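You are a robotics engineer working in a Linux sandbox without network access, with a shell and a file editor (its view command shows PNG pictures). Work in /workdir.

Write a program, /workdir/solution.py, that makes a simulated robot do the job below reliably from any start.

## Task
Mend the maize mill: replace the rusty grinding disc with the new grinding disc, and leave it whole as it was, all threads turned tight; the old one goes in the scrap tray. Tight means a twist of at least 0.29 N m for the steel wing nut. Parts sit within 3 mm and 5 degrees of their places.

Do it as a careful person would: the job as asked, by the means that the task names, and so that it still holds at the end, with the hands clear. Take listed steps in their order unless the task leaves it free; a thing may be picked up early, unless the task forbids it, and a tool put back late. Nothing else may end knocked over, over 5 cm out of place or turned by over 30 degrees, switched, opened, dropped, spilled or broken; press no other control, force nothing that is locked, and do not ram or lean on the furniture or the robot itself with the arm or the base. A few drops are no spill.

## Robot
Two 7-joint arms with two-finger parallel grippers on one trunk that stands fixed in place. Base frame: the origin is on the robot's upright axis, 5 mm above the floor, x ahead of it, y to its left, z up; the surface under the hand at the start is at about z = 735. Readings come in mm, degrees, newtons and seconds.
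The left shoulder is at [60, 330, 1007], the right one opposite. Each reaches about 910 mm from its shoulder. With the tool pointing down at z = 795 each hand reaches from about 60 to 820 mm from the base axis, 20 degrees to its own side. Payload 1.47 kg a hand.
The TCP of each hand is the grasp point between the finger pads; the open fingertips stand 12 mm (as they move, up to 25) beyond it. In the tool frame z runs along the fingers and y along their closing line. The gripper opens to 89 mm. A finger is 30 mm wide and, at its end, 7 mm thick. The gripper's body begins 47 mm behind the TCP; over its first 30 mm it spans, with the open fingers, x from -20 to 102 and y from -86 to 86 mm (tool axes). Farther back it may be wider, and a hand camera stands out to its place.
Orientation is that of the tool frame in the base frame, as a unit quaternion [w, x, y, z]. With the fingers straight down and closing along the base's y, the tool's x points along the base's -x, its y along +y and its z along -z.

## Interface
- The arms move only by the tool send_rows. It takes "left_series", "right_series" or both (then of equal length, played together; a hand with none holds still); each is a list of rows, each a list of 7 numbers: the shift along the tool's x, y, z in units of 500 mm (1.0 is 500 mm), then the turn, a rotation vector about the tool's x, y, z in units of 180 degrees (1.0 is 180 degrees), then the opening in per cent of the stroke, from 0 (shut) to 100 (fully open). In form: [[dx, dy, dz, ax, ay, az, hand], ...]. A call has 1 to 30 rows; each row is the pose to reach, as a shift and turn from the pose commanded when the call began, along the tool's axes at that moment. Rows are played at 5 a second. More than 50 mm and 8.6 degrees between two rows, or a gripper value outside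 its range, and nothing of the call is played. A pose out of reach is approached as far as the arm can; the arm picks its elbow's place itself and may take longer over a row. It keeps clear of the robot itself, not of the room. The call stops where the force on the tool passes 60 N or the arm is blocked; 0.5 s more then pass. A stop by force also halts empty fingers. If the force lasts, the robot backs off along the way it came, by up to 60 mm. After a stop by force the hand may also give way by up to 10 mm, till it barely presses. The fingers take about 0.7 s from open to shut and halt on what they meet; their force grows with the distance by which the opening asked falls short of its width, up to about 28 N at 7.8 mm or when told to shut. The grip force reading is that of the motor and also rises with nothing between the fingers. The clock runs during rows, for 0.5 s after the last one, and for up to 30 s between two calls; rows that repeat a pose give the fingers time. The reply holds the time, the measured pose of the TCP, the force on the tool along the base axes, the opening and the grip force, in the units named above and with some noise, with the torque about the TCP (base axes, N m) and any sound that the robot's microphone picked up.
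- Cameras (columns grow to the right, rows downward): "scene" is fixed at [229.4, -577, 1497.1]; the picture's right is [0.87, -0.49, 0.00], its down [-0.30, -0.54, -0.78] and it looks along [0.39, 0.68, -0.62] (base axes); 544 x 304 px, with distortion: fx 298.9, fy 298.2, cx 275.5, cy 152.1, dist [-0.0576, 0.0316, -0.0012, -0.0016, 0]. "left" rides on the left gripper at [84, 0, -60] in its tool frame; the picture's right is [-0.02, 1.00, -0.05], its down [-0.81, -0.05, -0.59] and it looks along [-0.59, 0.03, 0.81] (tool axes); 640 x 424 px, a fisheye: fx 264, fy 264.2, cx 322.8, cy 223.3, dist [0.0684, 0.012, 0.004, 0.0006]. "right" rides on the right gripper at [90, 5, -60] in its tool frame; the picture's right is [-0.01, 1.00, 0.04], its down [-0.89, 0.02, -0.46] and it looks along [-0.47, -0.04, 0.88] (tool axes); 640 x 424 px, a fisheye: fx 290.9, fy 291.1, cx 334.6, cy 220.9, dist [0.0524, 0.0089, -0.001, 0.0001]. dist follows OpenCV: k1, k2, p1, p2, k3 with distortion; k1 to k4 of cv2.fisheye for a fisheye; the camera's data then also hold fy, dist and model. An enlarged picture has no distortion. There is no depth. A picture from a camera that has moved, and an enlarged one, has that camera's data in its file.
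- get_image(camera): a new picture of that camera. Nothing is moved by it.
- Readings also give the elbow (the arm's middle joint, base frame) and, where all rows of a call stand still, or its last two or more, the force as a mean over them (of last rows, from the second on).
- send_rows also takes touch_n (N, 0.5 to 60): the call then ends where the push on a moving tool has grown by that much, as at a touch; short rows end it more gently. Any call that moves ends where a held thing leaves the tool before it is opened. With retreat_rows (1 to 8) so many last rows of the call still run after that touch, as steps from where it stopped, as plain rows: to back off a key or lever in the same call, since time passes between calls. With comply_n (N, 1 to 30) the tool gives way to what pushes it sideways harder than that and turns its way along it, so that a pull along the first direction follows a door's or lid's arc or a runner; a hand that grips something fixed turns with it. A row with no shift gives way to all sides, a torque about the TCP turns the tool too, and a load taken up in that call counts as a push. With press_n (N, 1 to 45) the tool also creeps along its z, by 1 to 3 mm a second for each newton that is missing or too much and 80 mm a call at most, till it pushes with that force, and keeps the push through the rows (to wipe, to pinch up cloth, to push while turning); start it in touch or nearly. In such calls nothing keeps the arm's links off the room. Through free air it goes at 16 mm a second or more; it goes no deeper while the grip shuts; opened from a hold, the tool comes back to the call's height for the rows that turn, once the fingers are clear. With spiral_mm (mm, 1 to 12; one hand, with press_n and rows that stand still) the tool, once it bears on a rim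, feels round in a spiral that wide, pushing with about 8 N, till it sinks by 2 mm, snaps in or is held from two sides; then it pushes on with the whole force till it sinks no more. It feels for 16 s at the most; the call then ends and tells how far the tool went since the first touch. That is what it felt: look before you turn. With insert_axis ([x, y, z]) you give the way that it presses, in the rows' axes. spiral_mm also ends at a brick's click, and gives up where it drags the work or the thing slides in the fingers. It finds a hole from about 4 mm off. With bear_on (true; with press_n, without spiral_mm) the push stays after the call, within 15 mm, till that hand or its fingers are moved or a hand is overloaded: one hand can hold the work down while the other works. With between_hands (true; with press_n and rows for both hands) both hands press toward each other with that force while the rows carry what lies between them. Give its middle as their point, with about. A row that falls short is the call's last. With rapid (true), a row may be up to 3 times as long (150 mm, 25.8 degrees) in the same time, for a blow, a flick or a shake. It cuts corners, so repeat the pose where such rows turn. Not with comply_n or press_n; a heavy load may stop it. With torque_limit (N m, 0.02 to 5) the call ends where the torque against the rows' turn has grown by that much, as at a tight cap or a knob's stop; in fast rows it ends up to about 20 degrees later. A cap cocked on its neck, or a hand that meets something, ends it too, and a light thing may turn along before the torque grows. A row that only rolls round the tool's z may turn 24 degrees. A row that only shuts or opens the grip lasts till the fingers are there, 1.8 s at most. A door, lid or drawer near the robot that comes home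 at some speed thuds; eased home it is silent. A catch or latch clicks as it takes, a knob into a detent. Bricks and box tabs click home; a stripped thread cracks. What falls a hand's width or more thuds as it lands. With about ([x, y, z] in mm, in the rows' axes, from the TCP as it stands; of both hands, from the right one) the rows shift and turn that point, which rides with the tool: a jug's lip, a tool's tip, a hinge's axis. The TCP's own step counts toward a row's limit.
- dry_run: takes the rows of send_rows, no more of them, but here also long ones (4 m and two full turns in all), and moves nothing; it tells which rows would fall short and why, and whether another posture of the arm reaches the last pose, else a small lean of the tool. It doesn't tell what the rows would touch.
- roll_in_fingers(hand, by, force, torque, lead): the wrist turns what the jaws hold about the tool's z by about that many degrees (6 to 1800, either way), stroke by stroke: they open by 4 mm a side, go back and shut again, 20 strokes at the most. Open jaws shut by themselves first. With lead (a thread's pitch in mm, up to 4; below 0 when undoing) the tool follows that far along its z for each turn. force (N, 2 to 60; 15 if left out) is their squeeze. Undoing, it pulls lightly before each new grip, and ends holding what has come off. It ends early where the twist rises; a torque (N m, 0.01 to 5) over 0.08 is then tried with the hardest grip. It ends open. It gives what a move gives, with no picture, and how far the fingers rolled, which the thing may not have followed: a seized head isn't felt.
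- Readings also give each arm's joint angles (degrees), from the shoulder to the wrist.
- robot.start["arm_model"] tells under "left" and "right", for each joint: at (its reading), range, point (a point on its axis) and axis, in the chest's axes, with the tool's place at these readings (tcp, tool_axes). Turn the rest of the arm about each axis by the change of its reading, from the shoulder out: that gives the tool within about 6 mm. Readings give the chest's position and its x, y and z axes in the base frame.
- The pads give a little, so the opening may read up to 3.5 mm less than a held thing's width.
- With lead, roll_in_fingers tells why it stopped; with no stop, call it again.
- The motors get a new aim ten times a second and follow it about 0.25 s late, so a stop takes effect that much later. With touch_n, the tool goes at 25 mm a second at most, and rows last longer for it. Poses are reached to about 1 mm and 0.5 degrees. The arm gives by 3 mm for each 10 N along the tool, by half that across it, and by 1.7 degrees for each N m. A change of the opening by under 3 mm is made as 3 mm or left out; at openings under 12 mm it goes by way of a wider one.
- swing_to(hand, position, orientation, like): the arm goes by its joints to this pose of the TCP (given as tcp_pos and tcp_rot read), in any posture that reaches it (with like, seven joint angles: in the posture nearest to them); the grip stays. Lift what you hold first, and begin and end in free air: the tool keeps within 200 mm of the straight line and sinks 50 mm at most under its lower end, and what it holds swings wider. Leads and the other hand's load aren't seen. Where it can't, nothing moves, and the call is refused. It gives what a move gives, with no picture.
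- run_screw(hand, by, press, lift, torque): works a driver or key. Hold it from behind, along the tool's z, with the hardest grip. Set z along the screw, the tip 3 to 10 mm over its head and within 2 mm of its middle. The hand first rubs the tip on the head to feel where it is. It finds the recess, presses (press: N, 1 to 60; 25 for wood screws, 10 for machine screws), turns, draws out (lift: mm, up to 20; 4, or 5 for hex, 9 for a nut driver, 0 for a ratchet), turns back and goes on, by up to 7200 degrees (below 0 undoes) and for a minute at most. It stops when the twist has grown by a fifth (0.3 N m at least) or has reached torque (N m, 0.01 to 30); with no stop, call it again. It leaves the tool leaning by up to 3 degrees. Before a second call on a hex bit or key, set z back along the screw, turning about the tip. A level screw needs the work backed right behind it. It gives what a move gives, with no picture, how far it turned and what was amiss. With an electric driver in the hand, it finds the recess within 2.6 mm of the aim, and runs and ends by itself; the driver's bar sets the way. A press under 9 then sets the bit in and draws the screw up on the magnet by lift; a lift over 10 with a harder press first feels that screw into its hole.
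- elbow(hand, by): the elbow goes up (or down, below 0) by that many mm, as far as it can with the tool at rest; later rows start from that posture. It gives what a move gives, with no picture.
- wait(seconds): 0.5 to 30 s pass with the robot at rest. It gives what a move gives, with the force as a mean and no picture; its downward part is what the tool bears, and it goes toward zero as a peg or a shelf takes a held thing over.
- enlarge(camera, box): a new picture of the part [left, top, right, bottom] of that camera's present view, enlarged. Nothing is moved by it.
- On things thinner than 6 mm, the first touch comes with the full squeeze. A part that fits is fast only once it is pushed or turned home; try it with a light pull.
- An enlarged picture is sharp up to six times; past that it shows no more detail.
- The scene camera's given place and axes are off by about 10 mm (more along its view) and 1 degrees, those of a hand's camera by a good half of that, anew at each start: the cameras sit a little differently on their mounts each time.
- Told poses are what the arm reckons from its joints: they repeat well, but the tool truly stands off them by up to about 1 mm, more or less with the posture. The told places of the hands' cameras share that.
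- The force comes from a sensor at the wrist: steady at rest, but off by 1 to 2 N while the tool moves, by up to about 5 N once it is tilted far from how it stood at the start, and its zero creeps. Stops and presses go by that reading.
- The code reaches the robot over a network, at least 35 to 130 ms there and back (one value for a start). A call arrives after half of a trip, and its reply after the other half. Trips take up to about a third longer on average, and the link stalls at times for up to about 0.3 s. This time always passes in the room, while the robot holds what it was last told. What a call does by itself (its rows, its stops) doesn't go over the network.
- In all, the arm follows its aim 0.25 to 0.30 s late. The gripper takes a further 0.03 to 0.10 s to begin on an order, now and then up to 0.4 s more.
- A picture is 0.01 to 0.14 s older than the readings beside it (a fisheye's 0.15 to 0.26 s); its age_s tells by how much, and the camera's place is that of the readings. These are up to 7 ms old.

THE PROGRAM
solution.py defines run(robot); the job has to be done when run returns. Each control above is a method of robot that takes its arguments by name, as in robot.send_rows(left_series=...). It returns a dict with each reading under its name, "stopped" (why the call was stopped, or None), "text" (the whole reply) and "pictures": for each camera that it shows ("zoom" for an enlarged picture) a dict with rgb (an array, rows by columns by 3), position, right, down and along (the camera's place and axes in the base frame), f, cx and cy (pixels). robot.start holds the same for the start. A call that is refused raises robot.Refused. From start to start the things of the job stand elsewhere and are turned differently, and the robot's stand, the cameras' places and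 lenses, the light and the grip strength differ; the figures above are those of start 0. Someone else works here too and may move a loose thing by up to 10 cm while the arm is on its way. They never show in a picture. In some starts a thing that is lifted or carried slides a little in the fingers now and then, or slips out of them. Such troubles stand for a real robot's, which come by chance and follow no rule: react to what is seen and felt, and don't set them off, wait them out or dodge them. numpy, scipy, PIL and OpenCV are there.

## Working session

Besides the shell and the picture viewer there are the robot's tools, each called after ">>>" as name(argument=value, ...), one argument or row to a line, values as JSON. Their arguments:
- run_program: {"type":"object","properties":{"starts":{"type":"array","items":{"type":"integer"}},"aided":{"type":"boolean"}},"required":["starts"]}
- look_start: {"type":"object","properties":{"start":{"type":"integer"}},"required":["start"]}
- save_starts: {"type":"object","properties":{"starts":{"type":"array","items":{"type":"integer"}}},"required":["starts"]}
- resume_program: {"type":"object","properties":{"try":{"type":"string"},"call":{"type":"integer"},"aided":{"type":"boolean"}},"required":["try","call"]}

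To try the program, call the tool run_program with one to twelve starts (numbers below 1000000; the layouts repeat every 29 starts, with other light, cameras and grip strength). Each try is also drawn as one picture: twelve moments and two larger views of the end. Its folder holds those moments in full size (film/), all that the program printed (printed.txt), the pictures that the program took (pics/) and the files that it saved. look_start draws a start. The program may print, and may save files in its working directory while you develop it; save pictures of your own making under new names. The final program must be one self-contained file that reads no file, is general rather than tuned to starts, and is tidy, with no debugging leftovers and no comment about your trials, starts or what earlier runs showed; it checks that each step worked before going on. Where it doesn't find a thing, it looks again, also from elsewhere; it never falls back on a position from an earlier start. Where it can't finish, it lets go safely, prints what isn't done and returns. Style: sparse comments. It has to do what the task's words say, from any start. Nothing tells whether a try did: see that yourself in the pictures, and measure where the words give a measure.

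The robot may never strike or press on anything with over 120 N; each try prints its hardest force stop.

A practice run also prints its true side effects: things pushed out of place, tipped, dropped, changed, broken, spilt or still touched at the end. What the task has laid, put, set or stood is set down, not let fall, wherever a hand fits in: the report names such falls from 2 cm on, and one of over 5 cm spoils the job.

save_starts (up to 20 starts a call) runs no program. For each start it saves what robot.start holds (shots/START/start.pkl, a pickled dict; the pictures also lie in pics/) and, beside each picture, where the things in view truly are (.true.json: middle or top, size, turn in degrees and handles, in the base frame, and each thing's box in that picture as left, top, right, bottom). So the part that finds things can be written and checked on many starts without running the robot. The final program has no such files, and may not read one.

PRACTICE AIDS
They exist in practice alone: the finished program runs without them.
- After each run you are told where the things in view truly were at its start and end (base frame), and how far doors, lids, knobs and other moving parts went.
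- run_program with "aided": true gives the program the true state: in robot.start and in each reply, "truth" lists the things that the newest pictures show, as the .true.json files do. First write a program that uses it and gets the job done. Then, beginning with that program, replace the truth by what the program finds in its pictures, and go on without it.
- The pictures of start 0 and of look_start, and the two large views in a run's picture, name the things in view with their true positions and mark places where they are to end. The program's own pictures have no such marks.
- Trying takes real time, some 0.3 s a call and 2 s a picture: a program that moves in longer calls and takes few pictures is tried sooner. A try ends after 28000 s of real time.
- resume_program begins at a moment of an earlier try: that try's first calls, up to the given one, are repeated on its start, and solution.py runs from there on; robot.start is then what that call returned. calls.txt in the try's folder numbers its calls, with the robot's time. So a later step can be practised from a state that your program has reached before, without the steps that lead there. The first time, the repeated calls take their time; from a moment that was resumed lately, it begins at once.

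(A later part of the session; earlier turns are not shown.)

```bash
cd /workdir && cat src/f_hand.py src/g_bench.py
```

```text
# ---------------------------------------------------------------- parts and hands

class Kind(NamedTuple):
    shape: Shape
    height: float
    symmetry: int  # 0 if round
    guide: float  # top of the stud or pin that it goes over
    grip: tuple  # standing: width, height of the fingertips, tool yaw against the part (None for any)
    fallen_grip: tuple  # closing along its x: width, place on its axis
    rests: tuple  # its directions that may point down when it lies still


WING_NUT = Kind(NUT, 19.6, 180, STUD_TOP, (41.6, 7., 90), (41.6, 13.), ((0, 0, -1), (0, .985, .175), (0, 0, 1)))
CROSS_BAR = Kind(BRIDGE, 56.3, 180, STUD_TOP, (5.7, 42., 0), (31.2, 49.), ((0, 0, -1), (0, 1, 0)))
THRUST_CUP = Kind(CUP, 18.4, 0, PIN_TOP, (23.9, 4.2, None), (23.9, 9.), ((0, 0, -1), (0, 1, 0), (0, 0, 1)))
GRINDING_DISC = Kind(DISC, 22., 90, PIN_TOP, (34., 11.5, None), None, ((0, 0, -1), (0, .28, -.96), (0, 0, 1)))


def grip_pose(middle, floor, width, yaw, pitch):
    """Tool pose with the pads at the middle and the lowest corner of the fingertips at the floor's height."""
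    R, tip = tool_rotation(yaw) @ rot([0, pitch, 0]), tip_reach(width)
    low = -np.sign(R[2, 0])
    contact = R @ (low * min(abs(pitch) / 2.7, 11), 0, tip - 5)
    return Pose(middle - contact, R).at_height(floor - (R @ (low * 15, 0, tip))[2])


def tipping(down):
    """The least turn that makes this direction point down."""
    axis = np.cross(down, -UP) + (1e-6, 0, 0)
    return rot(unit(axis) * np.degrees(np.arccos(np.clip(-unit(down)[2], -1, 1))))


class Part(Item):
    """place is one of 'mill', 'hand', 'table' and 'lost'; balks counts how often it has touched down too high."""

    def __init__(self, name, kind, mill, seat):
        super().__init__(kind.shape, Pose(mill.world(seat), mill.pose.R), mill.scale)
        self.name, self.kind, self.seat, self.place, self.balks = name, kind, self.pose, 'mill', 0
        self.guide_top = mill.world(kind.guide * UP)[2]
        self.radius = np.linalg.norm(kind.shape.points[:, :2], axis=1).max() * self.scale

    @property
    def fallen(self):
        return self.pose.tilt > 45

    @property
    def width(self):
        return (self.kind.fallen_grip if self.fallen else self.kind.grip)[0] * self.scale

    def grip_yaws(self):
        if 6 < self.pose.tilt and not self.fallen and self.kind.grip[2] is None:
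            return heading(self.pose.R[:, 2]) + vec(0, 180)
        across = 90 if self.fallen else self.kind.grip[2]
        return np.arange(0, 360, 15) if across is None else self.pose.yaw + across + vec(0, 180)

    def grip(self, yaw, pitch):
        yaw = min(self.grip_yaws(), key=lambda a: abs(wrap(a - yaw)))
        middle = self.world((self.kind.fallen_grip if self.fallen else self.kind.grip)[1] * UP)
        return grip_pose(middle, self.corners()[:, 2].min() + 2 if self.fallen else middle[2], self.width, yaw, pitch)

    def laid(self, R, spot):
        """Its pose with this rotation when its middle is over the spot and it just touches it."""
        turned = self.guess(Pose(R=R))
        return Pose(spot - turned.world(self.kind.height / 2 * UP), R).at_height(spot[2] - turned.corners()[:, 2].min())

    def foot(self, pose):
        """The spot under its middle on which it lies at this pose."""
        placed = self.guess(pose)
        return vec(*placed.world(self.kind.height / 2 * UP)[:2], placed.corners()[:, 2].min())

    def settled(self, pose, floor):
        """Where it comes to rest when let go at this pose."""
        downs = [pose.R @ (vec(*down) * (1, side, 1)) for down in self.kind.rests for side in (1, -1)]
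        middle = pose(self.scale * self.kind.height / 2 * UP)
        return self.laid(tipping(min(downs, key=lambda d: d[2])) @ pose.R, vec(*middle[:2], floor))

    def turned(self, pose):
        """The pose at all yaws that look different."""
        period = 360 if 6 < pose.tilt < 174 else self.kind.symmetry or 1
        middle = Pose(pose(self.scale * self.kind.height / 2 * UP))
        step = 10 if self.kind is CROSS_BAR else 18
        return [middle * Pose(R=rot_z(wrap(a, period))) * middle.inv() * pose for a in range(0, period, step)]

    def resting(self, pose):
        """A guess that may slide, turn and, where it doesn't stand on a face, rock a little."""
        rock = 5 * (6 < pose.tilt < 174)
        play = 12, 12, 1 + rock / 5, rock, rock * min(1, 20 / self.radius), 20 * bool(self.kind.symmetry or rock)
        return self.guess(pose, play, rot_z(pose.yaw))

    def lying_at(self, spots):
        """Guesses for every way in which it may lie at these spots."""
        poses = [pose for down in self.kind.rests for pose in self.turned(self.laid(tipping(vec(*down)), np.zeros(3)))]
        return [self.resting(pose.shifted(spot)) for spot in spots for pose in poses]

    def seats(self):
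        step = {WING_NUT: 30, GRINDING_DISC: 90}.get(self.kind, 360)
        return [self.seat * Pose(R=rot_z(a)) for a in range(0, 360, step)]


class Hand(Arm):
    """An arm with its camera. in_hand is the held part's pose in the tool frame."""

    def __init__(self, robot, side):
        super().__init__(robot, side)
        self.mount = np.zeros(6)
        self.first = View(robot.start['pictures'][side], self.pose, self.width, self.mount)
        self.held = self.in_hand = self.held_width = None

    def view(self, picture):
        view = View(picture, None, self.width, self.mount)
        view.tool = view.told * self.first.told.inv() * self.first.tool
        if self.held:
            view.carried = [self.held.guess(view.tool * self.in_hand)]
        return view

    def look(self):
        return self.view(self.robot.get_image(camera=self.side)['pictures'][self.side])

    def zoom(self, points, margin):
        points = (np.reshape(points, (-1, 1, 3)) + margin * np.r_[np.eye(3), -np.eye(3)]).reshape(-1, 3)
        at = self.first.project((self.first.tool * self.pose.inv())(points))
        half = np.clip(np.ptp(at, axis=0).max() / 2, 53, 190)
        middle = np.clip((at.min(0) + at.max(0)) / 2, half, self.first.size - half)
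        box = [int(v) for v in np.r_[middle - half, middle + half]]
        return self.view(self.robot.enlarge(camera=self.side, box=box)['pictures']['zoom'])

    def finger_views(self):
        views = []
        for opening in (10, 45, STROKE):
            self.move(opening, hold=1)
            views.append(self.zoom(self.pose([(0, side * self.width / 2, 5) for side in (-1, 1)]), 28))
        return views

    def body(self, pose, opening):
        """Points on the underside of the arm and what it holds."""
        points = [pose(hand_outline(round(opening))), self.forearm(pose)]
        if self.held:
            points.append((pose * self.in_hand)(self.held.shape.points[::3] * self.held.scale))
        return np.vstack(points)

    def effort(self, pose, opening, relief, slack=10):
        """How awkward it is to work at this pose; infinite where it can't be done."""
        turn = abs(self.wrist_turn(pose))
        too_far = min(self.slack(pose.raised(45)), self.slack(pose) - 4) < slack or self.trespasses(pose.p)
        if turn > 163 or too_far or self.cramped(pose):
            return np.inf
        points = np.vstack([pose(hand_outline(round(opening))), self.forearm(pose)])
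        if np.any(points[:, 2] < relief.table + np.where(np.linalg.norm(points - pose.p, axis=1) > 65, 10, .5)):
            return np.inf
        return relief.crowding(points) + turn / 50 + max(turn - 140, 0) / 2 + (180 - pose.tilt) ** 2 / 6

    def check_hold(self):
        if self.held and (self.width < 2.5 or 'left the tool' in (self.stopped or '')):
            part, self.held = self.held, None
            part.pose, part.place = self.pose * self.in_hand, 'lost'
            raise Trouble(f'the {part.name} slipped out of the fingers')
        if self.held and abs(self.width - self.held_width) > 2.5:
            self.held_width = self.width
            raise Trouble(f'the {self.held.name} has shifted in the fingers')

    def inspect(self, around=()):
        """See how the held part lies in the fingers."""
        self.check_hold()
        part = self.held
        view = self.zoom(part.guess(self.pose * self.in_hand).corners(), 8)
        play = 4, .7, 3, 1.5, 6, 3 * bool(part.kind.symmetry)
        found = fit([part.guess(view.tool * self.in_hand, play, view.tool.R)], [view], (4, 2.5, 1.5, 1), around)
        pads = Pose([0, 0, tip_reach(self.width) - 5])
        slides = [pads * Pose([x, 0, z], rot([0, a, 0])) * pads.inv()
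                  for x in (-4, 0, 4) for z in (0, 4, 8) for a in (-24, -12, -5, 0, 5, 12, 24)]
        slid = best_fit([part.guess(view.tool * slide * self.in_hand, play, view.tool.R) for slide in slides],
                        [view], (5, 3), around)
        if slid.score > found.score + .025:
            found = slid
        part.score = found.score
        if found.score > POOR_FIT:
            self.in_hand = view.tool.inv() * found.pose
        part.pose = view.tool * self.in_hand
        return view


# ---------------------------------------------------------------- finding things and moving among them

HEXAGON = np.array([np.zeros(3)] + [rot_z(a)[:, 0] for a in range(0, 360, 60)])


class Bench:
    SURVEY_HEIGHT, SCATTER = 1130., 100.

    def __init__(self, robot):
        self.left, self.right = Hand(robot, 'left'), Hand(robot, 'right')
        self.table, self.clutter = TABLE_GUESS, None
        self.mill, self.base, self.tray, self.parts = None, None, None, []

    def standing(self):
        fixed = [item for item in (self.mill, self.base, self.tray) if item]
        return fixed + [p for p in self.parts if p.place in ('mill', 'table')]

    def relief(self, without=None):
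        return Relief(self.table, self.clutter, [item for item in self.standing() if item is not without])

    def overview(self, hand, *stations):
        """Pictures from high up, at stations given as x, y and turn of the wrist."""
        views = []
        for x, y, turn in stations:
            goal = hand.over([x, y, self.SURVEY_HEIGHT], turn)
            if self.clutter is None:
                hand.swing(goal)
            else:
                self.travel(hand, goal, STROKE)
            views.append(hand.look())
        return views

    def rest_pose(self, hand):
        return hand.over([330, 560 * hand.sign, self.SURVEY_HEIGHT], 0)

    def find_mill(self, views):
        spots = rusty_spots(views, self.table + DISC_SEAT + 5) + TableMap(views, self.table).spots(105, 42, (62, 72), 8)
        for spread, least in ((0, .39), (18, .33)):
            starts = {(*(p + spread * d[:2]), self.table) for p in spots for d in HEXAGON}
            guesses = [Item(WHOLE_MILL, upright(p, 0), 1., (15, 15, 8, 0, 0, 8, .05)) for p in starts]
            found = max((fit([g], views, (16, 10, 6, 4)) for g in guesses), key=lambda g: g.score, default=None)
            if found and found.score > least:
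                return found
        return None

    def survey(self):
        """Calibrate the cameras, map the table and measure the mill; gives the wide pictures."""
        left, right = self.left, self.right
        if self.clutter is not None:
            self.travel(left, self.rest_pose(left))
        self.clutter, self.parts = None, []
        left.mount[:] = right.mount[:] = 0
        views = [right.first, *self.overview(right, (560, -230, 140))]
        calibrate_on_fingers(views + right.finger_views())
        views += self.overview(right, (560, -260, -100))
        right.swing(self.rest_pose(right))
        own = [left.first, *self.overview(left, (560, 380, -150))]
        fingers = left.finger_views()
        own += self.overview(left, (580, 330, 90), (540, 120, 25))
        calibrate_on_fingers(own[:3] + fingers)
        mill = self.find_mill(views + own)
        if mill is None:
            own += self.overview(left, (560, 0, -60), (500, 200, -130), (620, 220, 130))
            mill = self.find_mill(views + own)
        if mill is None:
            raise Trouble('the mill was not found')
        self.mill, self.table = mill, mill.pose.p[2]
        self.clutter = TableMap(views + own, self.table).heights()
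        self.feel_table(left)
        close = []
        for turn in (-140, -55, 30, 120):
            self.travel(left, left.over(mill.world(MILL_TOP * UP) + 55 * UP, turn), STROKE)
            close.append(left.zoom(mill.corners(), 5))
            own.append(left.look())
        mill.pose, mill.play[2] = mill.pose.at_height(self.table), .15
        fit([mill], close + own + fingers, (8, 5, 3, 2, 1.5, 1), calibrate=True)
        if mill.score < .45:
            raise Trouble('the mill could not be measured')
        fit([mill.guess(play=(1, 1, 1))], views, (6, 4, 3), calibrate=True)
        self.mill, self.base = (Item(shape, mill.pose, mill.scale) for shape in (MILL, BASE))
        return views + own

    def feel_table(self, hand):
        spot = self.free_spots(25)[0]
        touch = hand.over(spot + tip_reach(20) * UP, 0)
        self.travel(hand, touch.raised(20), 20)
        if hand.move(touch.raised(-14), step=2, touch_n=4):
            raise Trouble('the table was not felt')
        self.table = hand.pose.p[2] - tip_reach(hand.width)
        hand.move(touch.raised(40))

    def map_clutter(self, table_map):
        """Heights of all that has no model of its own."""
        self.clutter = table_map.heights()
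        for item in self.standing():
            paint(self.clutter, item.corners(), 0, 24 if item in (self.mill, self.base) else 10)

    def free_spots(self, radius, hands=None, count=1):
        """Bare places in easy reach, the best first."""
        relief, grid = self.relief(), level_grid(CELL, self.table)
        merit = 1000 + 6 * np.minimum(relief.room() - radius, 50) + 2 * np.minimum(relief.room(62), 150)
        merit += 3 * np.minimum(CELL * ndimage.distance_transform_edt(self.clutter != OFF_TABLE), 160)
        merit -= .3 * np.linalg.norm(grid - self.mill.pose.p, axis=2)
        for hand in hands or [self.left]:
            distance = np.linalg.norm((grid - hand.shoulder)[..., :2], axis=2)
            merit -= 4 * np.maximum(np.abs(distance - 490) - 130, 0) + 1e4 * hand.trespasses(grid)
        spots = peaks(merit * (relief.room() > radius + 10), CELL, 40, count)
        if not spots:
            raise Trouble('there is no room on the table')
        return [vec(*p, self.table) for p in spots]

    def travel(self, hand, goal, opening=None):
        """Up, across above everything on the way, and down; by feel where things are near."""
        relief = self.relief()
        openings = {hand.width, opening or hand.width}
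        step = 30 if hand.held else 45

        def lift(poses, margin):
            return max(0, *(relief.depths(hand.body(hand.leaned(p), w), margin).max() for p in poses for w in openings))

        def run(*stations):
            legs = zip((hand.aim,) + stations, stations)
            path = [hand.leaned(p) for a, b in legs for p in hand.between(a, b, step)]
            done = hand.slack(path[-1]) > 5 and hand.move(*path, *([opening] if opening else []), hold=1)
            hand.check_hold()
            return done

        def cross(to):
            cruise = max(hand.aim.p[2], to.p[2])
            for _ in range(2):
                cruise += lift([p.at_height(cruise) for p in hand.between(hand.aim, to, 14, 8)], 20)
            return run(hand.aim.at_height(cruise), to.at_height(cruise))

        for _ in range(3):
            if hand.wound_up:
                neutral = hand.shoulder + rot_z(hand.bearing(goal.p)) @ (490, 0, 0)
                if cross(hand.over(neutral, hand.wrist_turn(goal)).at_height(self.SURVEY_HEIGHT)):
                    hand.swing(hand.aim)
            if cross(goal):
                hand.raise_elbow()
                clear = goal.at_height(min(goal.p[2] + lift([goal], 12), max(hand.aim.p[2], goal.p[2])))
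                all_free = clear.p[2] < goal.p[2] + .5
                if run(clear) and (all_free or hand.move(hand.leaned(goal), step=5, hold=1, touch_n=5)):
                    return
            hand.check_hold()
            back = hand.aim.shifted(rot_z(hand.bearing(hand.aim.p)) @ (-60, 0, 0))
            hand.move(back if hand.stretched and not lift([back], 12) else hand.aim.raised(15))
            hand.raise_elbow()
        raise Trouble(f'the {hand.side} hand could not get to its place')

    def observe(self, hand, part):
        """Look closely at a part that should be near its last place; False if it isn't."""
        mounted = part.place == 'mill'
        view = hand.zoom(part.corners(), 8 if mounted else 15)
        around = [item for item in self.standing() if item is not part]
        if mounted:
            play = .7, .7, 3, 0, 0, 20 * bool(part.kind.symmetry)
            poses = [part.pose] if part.kind is CROSS_BAR else part.turned(part.pose)
            found = best_fit([part.guess(p, play) for p in poses], [view], (5, 3), around)
        else:
            found = best_fit([part.resting(p) for p in part.turned(part.pose)], [view], (10, 6, 3), around)
        part.score = found.score
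        if found.score > POOR_FIT:
            part.pose = found.pose
        return found.score > POOR_FIT

    def hover(self, hand, point, height=95):
        """Take the open hand at least this far above a point, with nothing in the camera's way."""
        if hand.trespasses(point):
            raise Trouble(f'the {hand.side} hand cannot go there')
        relief, poses = self.relief(), []
        for turn in range(-160, 161, 40):
            pose = hand.over(point + height * UP, turn)
            poses.append(pose.raised(max(0, relief.depths(hand.body(hand.leaned(pose), STROKE), 20).max())))

        def cost(pose):
            eye = (pose * hand.first.tool.inv() * hand.first.told).p
            blocked = self.hidden(eye, point + 15 * UP + 12 * np.r_[np.eye(3), -np.eye(3)]).mean()
            return pose.p[2] + (hand.wrist_turn(pose) / 40) ** 2 + 300 * blocked

        self.travel(hand, min(poses, key=cost), STROKE)

    def hidden(self, eye, points):
        return np.any([item.hides(eye, points, -2) for item in self.standing()], 0)

    def views_of(self, hand, point, distance):
        """Wide and enlarged pictures of a place, from three sides."""
        wide, close = [], []
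        for turn in (-120, 0, 120):
            out = (point - rot_z(hand.middle_yaw(point) + turn) @ (distance, 0, 0) - hand.shoulder)[:2]
            wide += self.overview(hand, (*(hand.shoulder[:2] + unit(out) * np.clip(np.hypot(*out), 360, 600)), turn))
            close.append(hand.zoom(point, self.SCATTER + 25))
        return wide, close

    def strangers(self, views, near):
        """Places on the table where something stands that is not known, the nearest first."""
        grid = level_grid(CELL, self.table)
        unknown = TableMap(views, self.table).occupied(grid + 5 * UP) & (self.relief().room() > 6)
        points = grid[unknown] + 5 * UP
        unknown[unknown] = sum(v.inside(v.project(points), 10) & ~self.hidden(v.camera.p, points) for v in views) >= 2
        labels, n = ndimage.label(ndimage.binary_opening(unknown))
        spots = [grid[labels == k].mean(0) for k in range(1, n + 1) if np.sum(labels == k) < 1500]
        return sorted(spots, key=lambda p: np.linalg.norm(p - near))[:6]

    def tops(self, point):
        """Level places straight over or under a point where a part could lie, the highest first."""
        column = vec(*point[:2], self.table - .5) + np.arange(MILL_TOP)[:, None] * UP
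        solid = np.any([column[:, 2] < self.table] + [item.contains(column) for item in self.standing()], 0)
        levels = np.flatnonzero(solid[:int(CUP_SEAT * self.mill.scale) - 5])
        return [column[k] + .5 * UP for k in levels[::-1] if not solid[k + 1:k + 20].any()] or [column[0] + .5 * UP]

    def rate(self, part, guesses, views, reaches):
        """Fit the guesses and sort them; those mostly hidden count less, implausible ones not at all."""
        standing = self.standing()
        for g in guesses:
            fit([g], views, reaches, standing)
            inside = any(item.contains(g.world([part.kind.height / 3 * UP])) for item in standing)
            off_colour = part.kind is THRUST_CUP and not any(view.shows_brass(g) for view in views)
            g.score *= 0 if inside or off_colour else min(1, g.share_seen(views, standing) / .6)
        return sorted(guesses, key=lambda g: -g.score)

    def matches(self, part, points, views, count):
        """The best fits of the part, lying in any way on whatever is at these points."""
        guesses = part.lying_at([top for point in points for top in self.tops(point)])
        rough = sorted((fit([g], views, (10,)) for g in guesses), key=lambda g: -g.score)
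        return self.rate(part, rough[:count], views, (6, 3))

    def nooks(self, part, views, near):
        """Places on or beside known things where the pictures show something like the part."""
        grid, room = level_grid(CELL, near[2])[::3, ::3], self.relief().room(OFF_TABLE)[::3, ::3]
        points, found = grid[(room < 16) & (np.linalg.norm(grid - near, axis=2) < self.SCATTER)], []
        for g in self.matches(part, points, views, 100):
            if g.score > .3 and all(np.linalg.norm(part.foot(g.pose) - other) > 12 for other in found):
                found.append(part.foot(g.pose))
        return found[:4]

    def identify(self, hand, part, spot):
        """Look for the part around a spot: from high up and, if it seems to be there, closely."""
        for height, spread, least in ((190, 16, .38), (95, 4, GOOD_FIT)):
            try:
                self.hover(hand, spot, height)
            except Trouble:
                return False
            views = [hand.zoom(spot + 10 * UP, part.radius + spread + 14)]
            found = self.rate(part, self.matches(part, spot + spread * HEXAGON, views, 40)[:5], views, (3, 1.5, 1))[0]
            part.score, spot = found.score, part.foot(found.pose)
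            if found.score < least:
                return False
        part.pose, part.place = found.pose, 'table'
        return True

    def on_guide(self, hand, part):
        """Look for the part anywhere along its pin or stud."""
        self.hover(hand, part.seat.at_height(part.guide_top).p)
        poses = [p for z in np.arange(part.seat.p[2], part.guide_top + 1, 4.5) for p in
                 ([part.seat.at_height(z)] if part.kind is CROSS_BAR else part.turned(part.seat.at_height(z)))]
        view = hand.zoom([part.guess(p).corners() for p in (poses[0], poses[-1])], 8)
        play = 1, 1, 3, 2, 2, 15 * bool(part.kind.symmetry)
        found = best_fit([part.guess(p, play) for p in poses], [view], (4, 3), self.standing())
        part.score = found.score
        if found.score > GOOD_FIT:
            part.pose, part.place = found.pose, 'mill'
        return found.score > GOOD_FIT

    def search(self, hand, part):
        """Look where the part was last, then round that place and on the mill's board, then from farther off."""
        part.place = 'lost'
        last = self.tops(part.world(part.kind.height / 2 * UP))[-1]
        if self.on_guide(hand, part) if np.hypot(*(last - part.seat.p)[:2]) < 50 else self.identify(hand, part, last):
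            return
        board = sorted(self.base.world([(0, 18, 0), (0, -114, 0)]), key=lambda p: np.linalg.norm(p - last))
        views, tried = [], []
        for distance, middle in product((60, 200), [last, *board]):
            wide, close = self.views_of(hand, middle, distance)
            views += wide
            for places in (lambda: self.strangers(views, last), lambda: self.nooks(part, close, middle)):
                for spot in places():
                    if all(np.linalg.norm(spot - other) > 8 for other in tried) and self.identify(hand, part, spot):
                        return
                    tried.append(spot)
        raise Trouble(f'the {part.name} was not found')

    def look_for_tray(self, hand):
        """Find the tray anew from above."""
        views = []
        for turn in (0, -110, 110):
            back = rot_z(hand.middle_yaw(self.tray.pose.p) + turn) @ (45, 0, 0)
            self.travel(hand, hand.over(self.tray.pose.p + back + 280 * UP, turn))
            views.append(hand.look())
            found = find_tray(views, self.table, [self.tray.scale * TRAY_SIZE], self.tray.pose.p)
            if found:
                moved, self.tray = np.linalg.norm(found.pose.p - self.tray.pose.p), found
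                if moved < 12:
                    return
        if not found:
            raise Trouble('the scrap tray was not found')
```

```bash
cd /workdir && cat src/h_nuts.py src/i_job.py
```

```text
# ---------------------------------------------------------------- turning wing nuts

class Stroke:
    """A turn of a nut on its stud. It is held by the wing tips while it runs free, by the flats where it is tight."""

    def __init__(self, hand, nut, start, sweep, flats=False):
        self.hand, self.nut, self.sweep = hand, nut, sweep
        self.axis = Pose(nut.pose.p)
        self.width, tips = nut.scale * (vec(3.7, 14.4) if flats else vec(*nut.kind.grip[:2]))
        for self.lean in range(0, 20, 2):
            lean = rot_z(-sweep / 2) @ hand.outward(self.axis.p) * self.lean
            R = tool_rotation(hand.middle_yaw(self.axis.p) + start, lean)
            pads = tips + 5 + self.lean * (.12 if flats else .25)
            self.grip = Pose(pads * UP - R[:, 2] * (tip_reach(self.width) - 5), R)
            if hand.slack(self.at(0).at_height(nut.guide_top + 35)) > 8:
                break

    @classmethod
    def running(cls, hand, nut, way, window):
        """The next stroke within the half turn of the wrist around this window."""
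        at = wrap(way * (nut.pose.yaw + 90 - hand.middle_yaw(nut.pose.p) - window) + 15, 180) - 15
        stroke = cls(hand, nut, window + way * at, way * (90 - at))
        return cls(hand, nut, window + way * at, -way * at) if stroke.lean and at < -15 else stroke

    @classmethod
    def strong(cls, hand, nut, sweep, relief):
        starts = wrap(nut.pose.yaw - hand.middle_yaw(nut.pose.p) + vec(0, 180))
        strokes = [cls(hand, nut, a, sweep, True) for a in starts if max(abs(a), abs(a + sweep)) < 160]
        return min(strokes, key=lambda s: sum(hand.effort(s.at(a), 56, relief, -99) for a in (0, sweep / 2, sweep)))

    def at(self, angle):
        return self.axis * upright(PITCH * angle / 360 * UP, angle) * self.grip

    def swing_back(self):
        """Open and go round the nut to where this stroke begins."""
        hand, start = self.hand, self.at(0)
        level = [] if self.lean else [Pose(start.p, tool_rotation(split_rotation(hand.aim.R)[0]))]
        upright_now = hand.aim.tilt > 178
        return hand.move(self.nut.width + 14, *level, start, turn=22.5 if level and upright_now else 8, hold=1)

    def shut(self):
        """Grip the nut; fingertips that catch the end of the stud are eased up off it."""
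        hand = self.hand
        hand.jaws(0)
        for _ in range(3):
            if self.width + 1.5 < hand.width < 10:
                self.grip = self.grip.raised(1)
                hand.move(self.at(0), hold=1)
        return abs(hand.width - self.width) < 2.5

    def turn(self, speed, **options):
        """False if the turn was stopped or the grip gave way."""
        hand, nut = self.hand, self.nut
        speed = min(speed, 8) if self.lean else speed
        angles = np.linspace(0, self.sweep, int(np.ceil(abs(self.sweep) / speed - 1e-6)) + 1)[1:]
        done = hand.play([self.at(a) for a in [*angles, self.sweep]], **options)
        angle = self.sweep if done else self.angle()
        nut.pose = upright(self.axis.p + PITCH * angle / 360 * UP, nut.pose.yaw + angle)
        return done and abs(hand.width - self.width) < 2.5

    def angle(self):
        return self.sweep / 2 + wrap(heading((self.hand.pose.R @ self.grip.R.T)[:, 0]) - self.sweep / 2)

    def twist(self):
        """Torque on the tool about the stud."""
        hand = self.hand
        return hand.moment[2] + np.cross(hand.pose.p - self.axis.p, hand.force)[2] / 1000


# ---------------------------------------------------------------- the job

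class Job(Bench):
    TIGHT = .45

    def find_everything(self):
        views = self.survey()
        mill = self.mill
        self.nuts = [Part(name + ' wing nut', WING_NUT, mill, (x, 0, NUT_SEAT))
                     for name, x in (('near', -STUD_X), ('far', STUD_X))]
        self.bridge = Part('bridge', CROSS_BAR, mill, BRIDGE_SEAT * UP)
        self.cup = Part('brass cup', THRUST_CUP, mill, CUP_SEAT * UP)
        self.old, self.new = (Part(name + ' disc', GRINDING_DISC, mill, DISC_SEAT * UP) for name in ('rusty', 'new'))
        self.parts = [*self.nuts, self.bridge, self.cup, self.old, self.new]
        self.new.place = 'lost'
        for reach, side, turn in ((620, 120, 50), (480, 300, -50), (640, 380, 110)):
            self.tray = find_tray(views, self.table, range(128, 166, 4))
            table_map = TableMap(views, self.table)
            if self.tray and self.find_new_disc(table_map):
                return self.map_clutter(table_map)
            self.travel(self.left, self.rest_pose(self.left))
            for hand in (self.right, self.left):
                views += self.overview(hand, (reach, side * hand.sign, turn))
                self.travel(hand, self.rest_pose(hand))
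        raise Trouble(f'the {"new disc" if self.tray else "scrap tray"} was not found')

    def find_new_disc(self, table_map):
        guesses = [self.new.guess(upright([*p, self.table], 0), (10, 10)) for p in table_map.spots(4, 42, (52, 60), 8)]
        ranked = sorted((fit([g], table_map.views, (10, 6, 3)) for g in guesses), key=lambda g: -g.score)
        return any(self.identify(self.left, self.new, g.pose.p) for g in ranked[:2] if g.score > .2)

    # ---- picking up and setting down

    def choose_grip(self, hand, part, goals):
        """Yaw, pitch, opening and way out of the handiest grip that also lets the part be put at one of the goals."""
        relief, loose = self.relief(part), part.place == 'table'
        pitches, best, least = sorted(range(-49, 50, 7), key=abs), None, np.inf
        for pitch, yaw, spare in product(pitches, part.grip_yaws(), (18, 7) if loose else (18,)):
            grip, opening, away = part.grip(yaw, pitch), part.width + spare, 38 * UP
            effort = hand.effort(grip, opening, relief) - 4 * spare
            if effort < least and loose:
                outline, ways = grip(hand_outline(round(opening))), (away, -90 * grip.R[:, 2])
                hits = [relief.hits(outline, way) for way in ways]
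                effort, away = effort + 500 * min(hits), ways[int(np.argmin(hits))]
            if effort < least:
                effort += min(hand.effort(goal * part.pose.inv() * grip, part.width + 18, relief) for goal in goals)
            if effort < least:
                best, least = (yaw, pitch, opening, away), effort
        if best is None:
            raise Trouble(f'the {part.name} is out of reach')
        return best

    def choose_goal(self, hand, *choices):
        """The handiest pose for the held part, from the first of these lists that has one."""
        relief = self.relief()
        for goals in choices:
            efforts = [hand.effort(goal * hand.in_hand.inv(), hand.width + 14, relief, 3) for goal in goals]
            if min(efforts) < np.inf:
                return goals[int(np.argmin(efforts))]
        raise Trouble(f'the {hand.held.name} cannot be put in place as it is held')

    def take(self, hand, part, goals):
        for _ in range(3):
            expected, (yaw, pitch, opening, away) = part.pose, self.choose_grip(hand, part, goals)
            self.travel(hand, part.grip(yaw, pitch).shifted(away), opening)
            if not self.observe(hand, part):
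                part.place = 'lost'
                raise Trouble(f'the {part.name} is not where it was')
            if np.linalg.norm(part.pose.p - expected.p) < 8 and abs(wrap(part.pose.yaw - expected.yaw)) < 10:
                break
        grip = part.grip(yaw, pitch)
        hand.settle(grip.shifted(away), .8)
        if not hand.move(grip, step=5, hold=1, touch_n=5) and hand.pose.p[2] > grip.p[2] + 2:
            hand.move(grip.shifted(away))
            raise Trouble(f'the fingers met something on their way to the {part.name}')
        if abs(hand.jaws(0) - part.width) > 2.5:
            hand.move(opening, grip.shifted(away), step=15)
            raise Trouble(f'the fingers missed the {part.name}')
        self.lift(hand, part, away)

    def lift(self, hand, part, away=None):
        """Draw the gripped part clear of its place, pulling harder if it sits tight."""
        start = hand.pose
        if part.place == 'mill':
            away = (part.guide_top + 10 - part.pose.p[2]) * UP
        clear = hand.aim.at_height(start.p[2]).shifted(away)
        for pull in (0,) if part.kind is WING_NUT else (0, 12, 24):
            hand.move(clear.raised(pull), step=6, hold=1)
            if hand.pose.p[2] > clear.p[2] - 4 or hand.width < part.width - 3:
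                hand.held, hand.held_width, hand.in_hand, part.place = part, part.width, start.inv() * part.pose, 'hand'
                return hand.inspect(self.standing())
        hand.move(start, hand.width + 14, start.raised(38), step=10)
        raise Trouble(f'the {part.name} did not come free')

    def release(self, hand, pose, place):
        part, hand.held = hand.held, None
        part.pose, part.place, part.balks = pose, place, 0
        hand.move(hand.width + 14, hand.aim.raised(38), step=15, hold=1)
        if not self.observe(hand, part):
            part.place = 'lost'
            raise Trouble(f'the {part.name} is not seen where it was put')

    def set_down(self, hand, floor, *choices):
        part, goal = hand.held, self.choose_goal(hand, *choices)
        self.travel(hand, goal.raised(40) * hand.in_hand.inv())
        hand.inspect(self.standing())
        hand.settle(goal.raised(38) * hand.in_hand.inv(), 1.5)

        def finger_gap():
            return hand.pose(hand_outline(round(hand.width)))[:, 2].min() - floor

        def gap():
            return min(finger_gap(), part.guess(hand.pose * hand.in_hand).corners()[:, 2].min() - floor)

        if hand.move(hand.aim.raised(6 - gap()), step=5, touch_n=4):
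            hand.move(hand.aim.raised(.5 - finger_gap()), step=2, touch_n=4)
        hand.check_hold()
        if gap() > 4 + 6 * part.balks and part.score > POOR_FIT:
            part.balks += 1
            paint(self.clutter, part.guess(goal).corners(), gap() * (floor == self.table))
            hand.move(hand.aim.raised(25), step=10)
            raise Trouble(f'the {part.name} did not come to rest where it should')
        self.release(hand, part.settled(hand.pose * hand.in_hand, floor), 'table')

    def parking(self, part, R=np.eye(3)):
        """For each of the best free spots, the poses in which the part may be put there."""
        spots = self.free_spots(part.radius, [self.left, self.right] if part is self.old else None, 12)
        return [[part.laid(rot_z(yaw) @ R, spot + 5 * UP) for yaw in range(0, 360, 30)] for spot in spots]

    def park(self, hand):
        """Set the held part down: upright if that can be done, else on another face, else as it hangs."""
        part = hand.held
        hanging = Pose(R=DOWN) * hand.in_hand
        ways = np.eye(3), part.settled(hanging, self.table).R, hanging.R
        self.set_down(hand, self.table, *(goals for R in ways for goals in self.parking(part, R)))

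    def stand_up(self, hand, part):
        """Lay a fallen part where there is room, take it there from aslant and set it down a quarter turn on."""
        if not part.kind.fallen_grip:
            raise Trouble(f'the {part.name} lies upside down')
        relief = self.relief(part)

        def effort(place):
            return sum(hand.effort(grip_pose(place.p, self.table + 2, part.width, place.yaw + 180, pitch),
                                   part.width + 18, relief) for pitch in (-28, 0, 50))

        place = min((upright(spot, hand.bearing(spot) + a) for spot in self.free_spots(part.radius, count=20)
                     for a in (-120, -90, 90, 120)), key=effort)
        level = rot_z(-part.pose.yaw) @ part.pose.R
        across = place.R @ rot_z(-90 if level[1, 2] > 0 else 90) @ level
        for R, height in ((across, 5), (rot(place.R @ (0, -78, 0)) @ across, 9)):
            goals = [part.laid(R, place.p + height * UP)]
            self.take(hand, part, goals)
            self.set_down(hand, self.table, goals)

    def make_ready(self, hand, part):
        """See to it that the hand is empty and the part is found and upright."""
        if hand.held:
            self.park(hand)
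        if part.place == 'lost':
            self.search(hand, part)
        for _ in range(3):
            if part.fallen and not (part is self.old and self.in_tray(part)):
                self.stand_up(hand, part)

    # ---- taking apart

    def remove(self, part):
        hand = self.left
        self.make_ready(hand, part)
        if part.place == 'mill' and part.kind is WING_NUT:
            self.unscrew(hand, part)
        elif part.pose.p[2] > self.table + 2.5:
            self.take(hand, part, self.parking(part)[0])
        if hand.held:
            self.park(hand)

    def in_tray(self, part):
        room = self.tray.scale * TRAY_SIZE / 2 - part.radius + 4
        return part.place == 'table' and np.abs(self.tray.pose.inv()(part.pose.p)[:2]).max() < room

    def scrap(self, part):
        hand = self.right
        self.travel(self.left, self.rest_pose(self.left))

        def goals():
            return [self.tray.pose * upright(TRAY_FLOOR * UP, a) for a in range(0, 360, 15)]

        self.make_ready(hand, part)
        if not self.in_tray(part):
            self.take(hand, part, goals())
            self.look_for_tray(hand)
            self.set_down(hand, self.table + TRAY_FLOOR, goals())
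        self.look_for_tray(hand)
        if not self.in_tray(part):
            raise Trouble(f'the {part.name} is not in the scrap tray')
        self.travel(hand, self.rest_pose(hand))

    # ---- putting together

    def aim_over_seat(self, hand, goal):
        """Line the held part up above its seat, seeing it and the mill in the same pictures."""
        part = hand.held
        above = goal.at_height(part.guide_top + 6)
        hand.inspect(self.standing())
        hand.settle(above * hand.in_hand.inv(), 1)
        views = [hand.inspect(self.standing()), hand.look()]
        layers = [(p.shape, self.mill.local(p.seat.p)[2]) for p in self.parts
                  if p.place == 'mill' and p not in self.nuts]
        mill = fit([Item(stack_shape(*layers), self.mill.pose, self.mill.scale, (1.5, 1.5, .7, 0, 0, .5))],
                   views, (3, 2, 1.2), [part])
        hand.settle(mill.pose * self.mill.pose.inv() * above * hand.in_hand.inv(), .3)

    def insert(self, hand, depth):
        """Lower the held part over its pin or studs till its foot is at this height."""
        part = hand.held
        goal = self.choose_goal(hand, part.seats())
        self.travel(hand, goal.at_height(part.guide_top + 20) * hand.in_hand.inv())

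        def missing():
            hand.check_hold()
            return (hand.pose * hand.in_hand).p[2] - depth

        for push in (10, 20, 35):
            self.aim_over_seat(hand, goal)
            for _ in range(3):
                hand.move(hand.aim.raised(-missing() - 4), step=3, touch_n=5)
                if missing() < 1.5:
                    return
                hand.move(hold=3, press_n=push, spiral_mm=3, insert_axis=[float(v) for v in -hand.aim.R[2]])
            hand.move(hand.aim.raised(part.guide_top + 15 - depth - missing()), step=6, hold=1)
        raise Trouble(f'the {part.name} did not go onto its seat')

    def seated(self, part):
        return part.place == 'mill' and np.linalg.norm(part.pose.p - part.seat.p) < 2.5

    def install(self, part):
        hand = self.left
        self.make_ready(hand, part)
        if not self.seated(part):
            self.take(hand, part, part.seats())
            self.insert(hand, part.seat.p[2])
            self.release(hand, part.seat, 'mill')
        if not self.seated(part):
            raise Trouble(f'the {part.name} does not sit right')

    # ---- the wing nuts

    def reach_nut(self, hand, nut, plan):
        """See how the nut stands, plan a stroke for it and lower the open fingers around it."""
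        turn = np.clip(hand.wrist_turn(hand.aim), -60, 60)
        self.travel(hand, hand.over(nut.pose.p + 70 * UP, turn), nut.width + 14)
        if not self.observe(hand, nut):
            nut.place = 'lost'
            raise Trouble(f'the {nut.name} is not seen on its stud')
        stroke = plan()
        self.travel(hand, stroke.at(0).raised(35))
        hand.settle(stroke.at(0).raised(18), .6)
        if not hand.move(stroke.at(0), step=5, hold=1, touch_n=5):
            hand.move(hand.aim.raised(30), step=15)
            raise Trouble(f'the fingers met something on their way to the {nut.name}')
        return stroke

    def leave_nut(self, hand, nut):
        hand.move(nut.width + 14, hand.aim.raised(30), step=15)

    def run_nut(self, hand, nut, way):
        """Strokes on the wing tips for as long as the nut runs free; yields after each."""
        relief = self.relief(nut)
        window = min((0, -60, 60), key=lambda middle: abs(middle) / 3 + sum(
            relief.crowding(hand.body(hand.over(nut.pose.p + 30 * UP, middle + a), 56)) for a in range(-90, 91, 30)))
        stroke = self.reach_nut(hand, nut, lambda: Stroke.running(hand, nut, way, window))
        while stroke.shut() and stroke.turn(22.5, torque_limit=.14):
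            yield
            stroke = Stroke.running(hand, nut, way, window)
            if not -2.5 < nut.pose.p[2] - nut.seat.p[2] < THREAD_LENGTH + 4 or not stroke.swing_back():
                break
        self.leave_nut(hand, nut)

    def unscrew(self, hand, nut):
        stroke = self.reach_nut(hand, nut, lambda: Stroke.strong(hand, nut, 60, self.relief(nut)))
        if stroke.shut():
            stroke.turn(5)
        self.leave_nut(hand, nut)
        for _ in self.run_nut(hand, nut, 1):
            if nut.pose.p[2] > nut.seat.p[2] + .75 * THREAD_LENGTH:
                rest, height = hand.aim, hand.pose.p[2]
                hand.move(rest.at_height(height + 5), hold=3)
                if hand.pose.p[2] > height + 3:
                    nut.pose = nut.pose.raised(hand.pose.p[2] - height)
                    return self.lift(hand, nut)
                hand.move(rest)
        raise Trouble(f'the {nut.name} did not come off')

    def screw_on(self, nut):
        hand = self.left
        self.make_ready(hand, nut)
        thread_top = nut.seat.p[2] + THREAD_LENGTH * nut.scale
        if nut.place != 'mill' or nut.pose.p[2] > thread_top + 2.5:
            self.take(hand, nut, nut.seats())
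            self.insert(hand, thread_top)
            held = hand.pose * hand.in_hand
            self.release(hand, upright(held.p, held.yaw), 'mill')
        for _ in self.run_nut(hand, nut, -1):
            pass
        self.tighten(nut)

    def tighten(self, nut):
        hand = self.left
        for _ in range(4):
            stroke = self.reach_nut(hand, nut, lambda: Stroke.strong(hand, nut, -70, self.relief(nut)))
            if nut.pose.p[2] > nut.seat.p[2] + 1.8:
                break
            hand.move(hold=3)
            zero, twist = stroke.twist(), 0
            if stroke.shut() and not stroke.turn(3, torque_limit=.22):
                for angle in np.arange(stroke.angle(), stroke.sweep - 10, -1.5):
                    hand.move(stroke.at(angle), hold=2)
                    twist = stroke.twist() - zero
                    if twist > self.TIGHT:
                        break
            self.leave_nut(hand, nut)
            if twist > self.TIGHT:
                return print(f'The {nut.name} is tight at {twist:.2f} N m.')
        self.leave_nut(hand, nut)
        raise Trouble(f'the {nut.name} did not get tight')

    # ---- the whole

    def attempt(self, step, *args):
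        for tries_left in reversed(range(8)):
            try:
                return step(*args)
            except Trouble as trouble:
                if not tries_left:
                    raise
                print(f'Trying again: {trouble}.')

    def steps(self):
        return [*((f'take off the {p.name}', self.remove, p) for p in (*self.nuts, self.bridge, self.cup, self.old)),
                (f'put the {self.old.name} in the scrap tray', self.scrap, self.old),
                *((f'put on the {p.name}', self.install, p) for p in (self.new, self.cup, self.bridge)),
                *((f'screw on the {p.name}', self.screw_on, p) for p in self.nuts),
                (f'go over the {self.nuts[0].name} again', self.tighten, self.nuts[0])]

    def withdraw(self, hand):
        if hand.held:
            self.park(hand)
        if not hand.opening:
            hand.jaws(hand.width + 14)
        if self.clutter is None:
            hand.swing(self.rest_pose(hand))
        else:
            self.travel(hand, self.rest_pose(hand))

    def mend(self):
        """Do the job; gives what is left undone."""
        undone = ['replace the disc']
        try:
            self.attempt(self.find_everything)
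            steps = self.steps()
            undone = [name for name, _, _ in steps]
            for name, step, part in steps:
                self.attempt(step, part)
                undone.remove(name)
        except Exception as trouble:
            print(f'Giving up: {trouble}.')
        return undone


def run(robot):
    job = Job(robot)
    undone = job.mend()
    for hand in (job.left, job.right):
        try:
            job.attempt(job.withdraw, hand)
        except (Trouble, robot.Refused):
            undone.append(f'take the {hand.side} hand away')
    print(f'Not done: {"; ".join(undone)}.' if undone else 'The mill is mended.')
```

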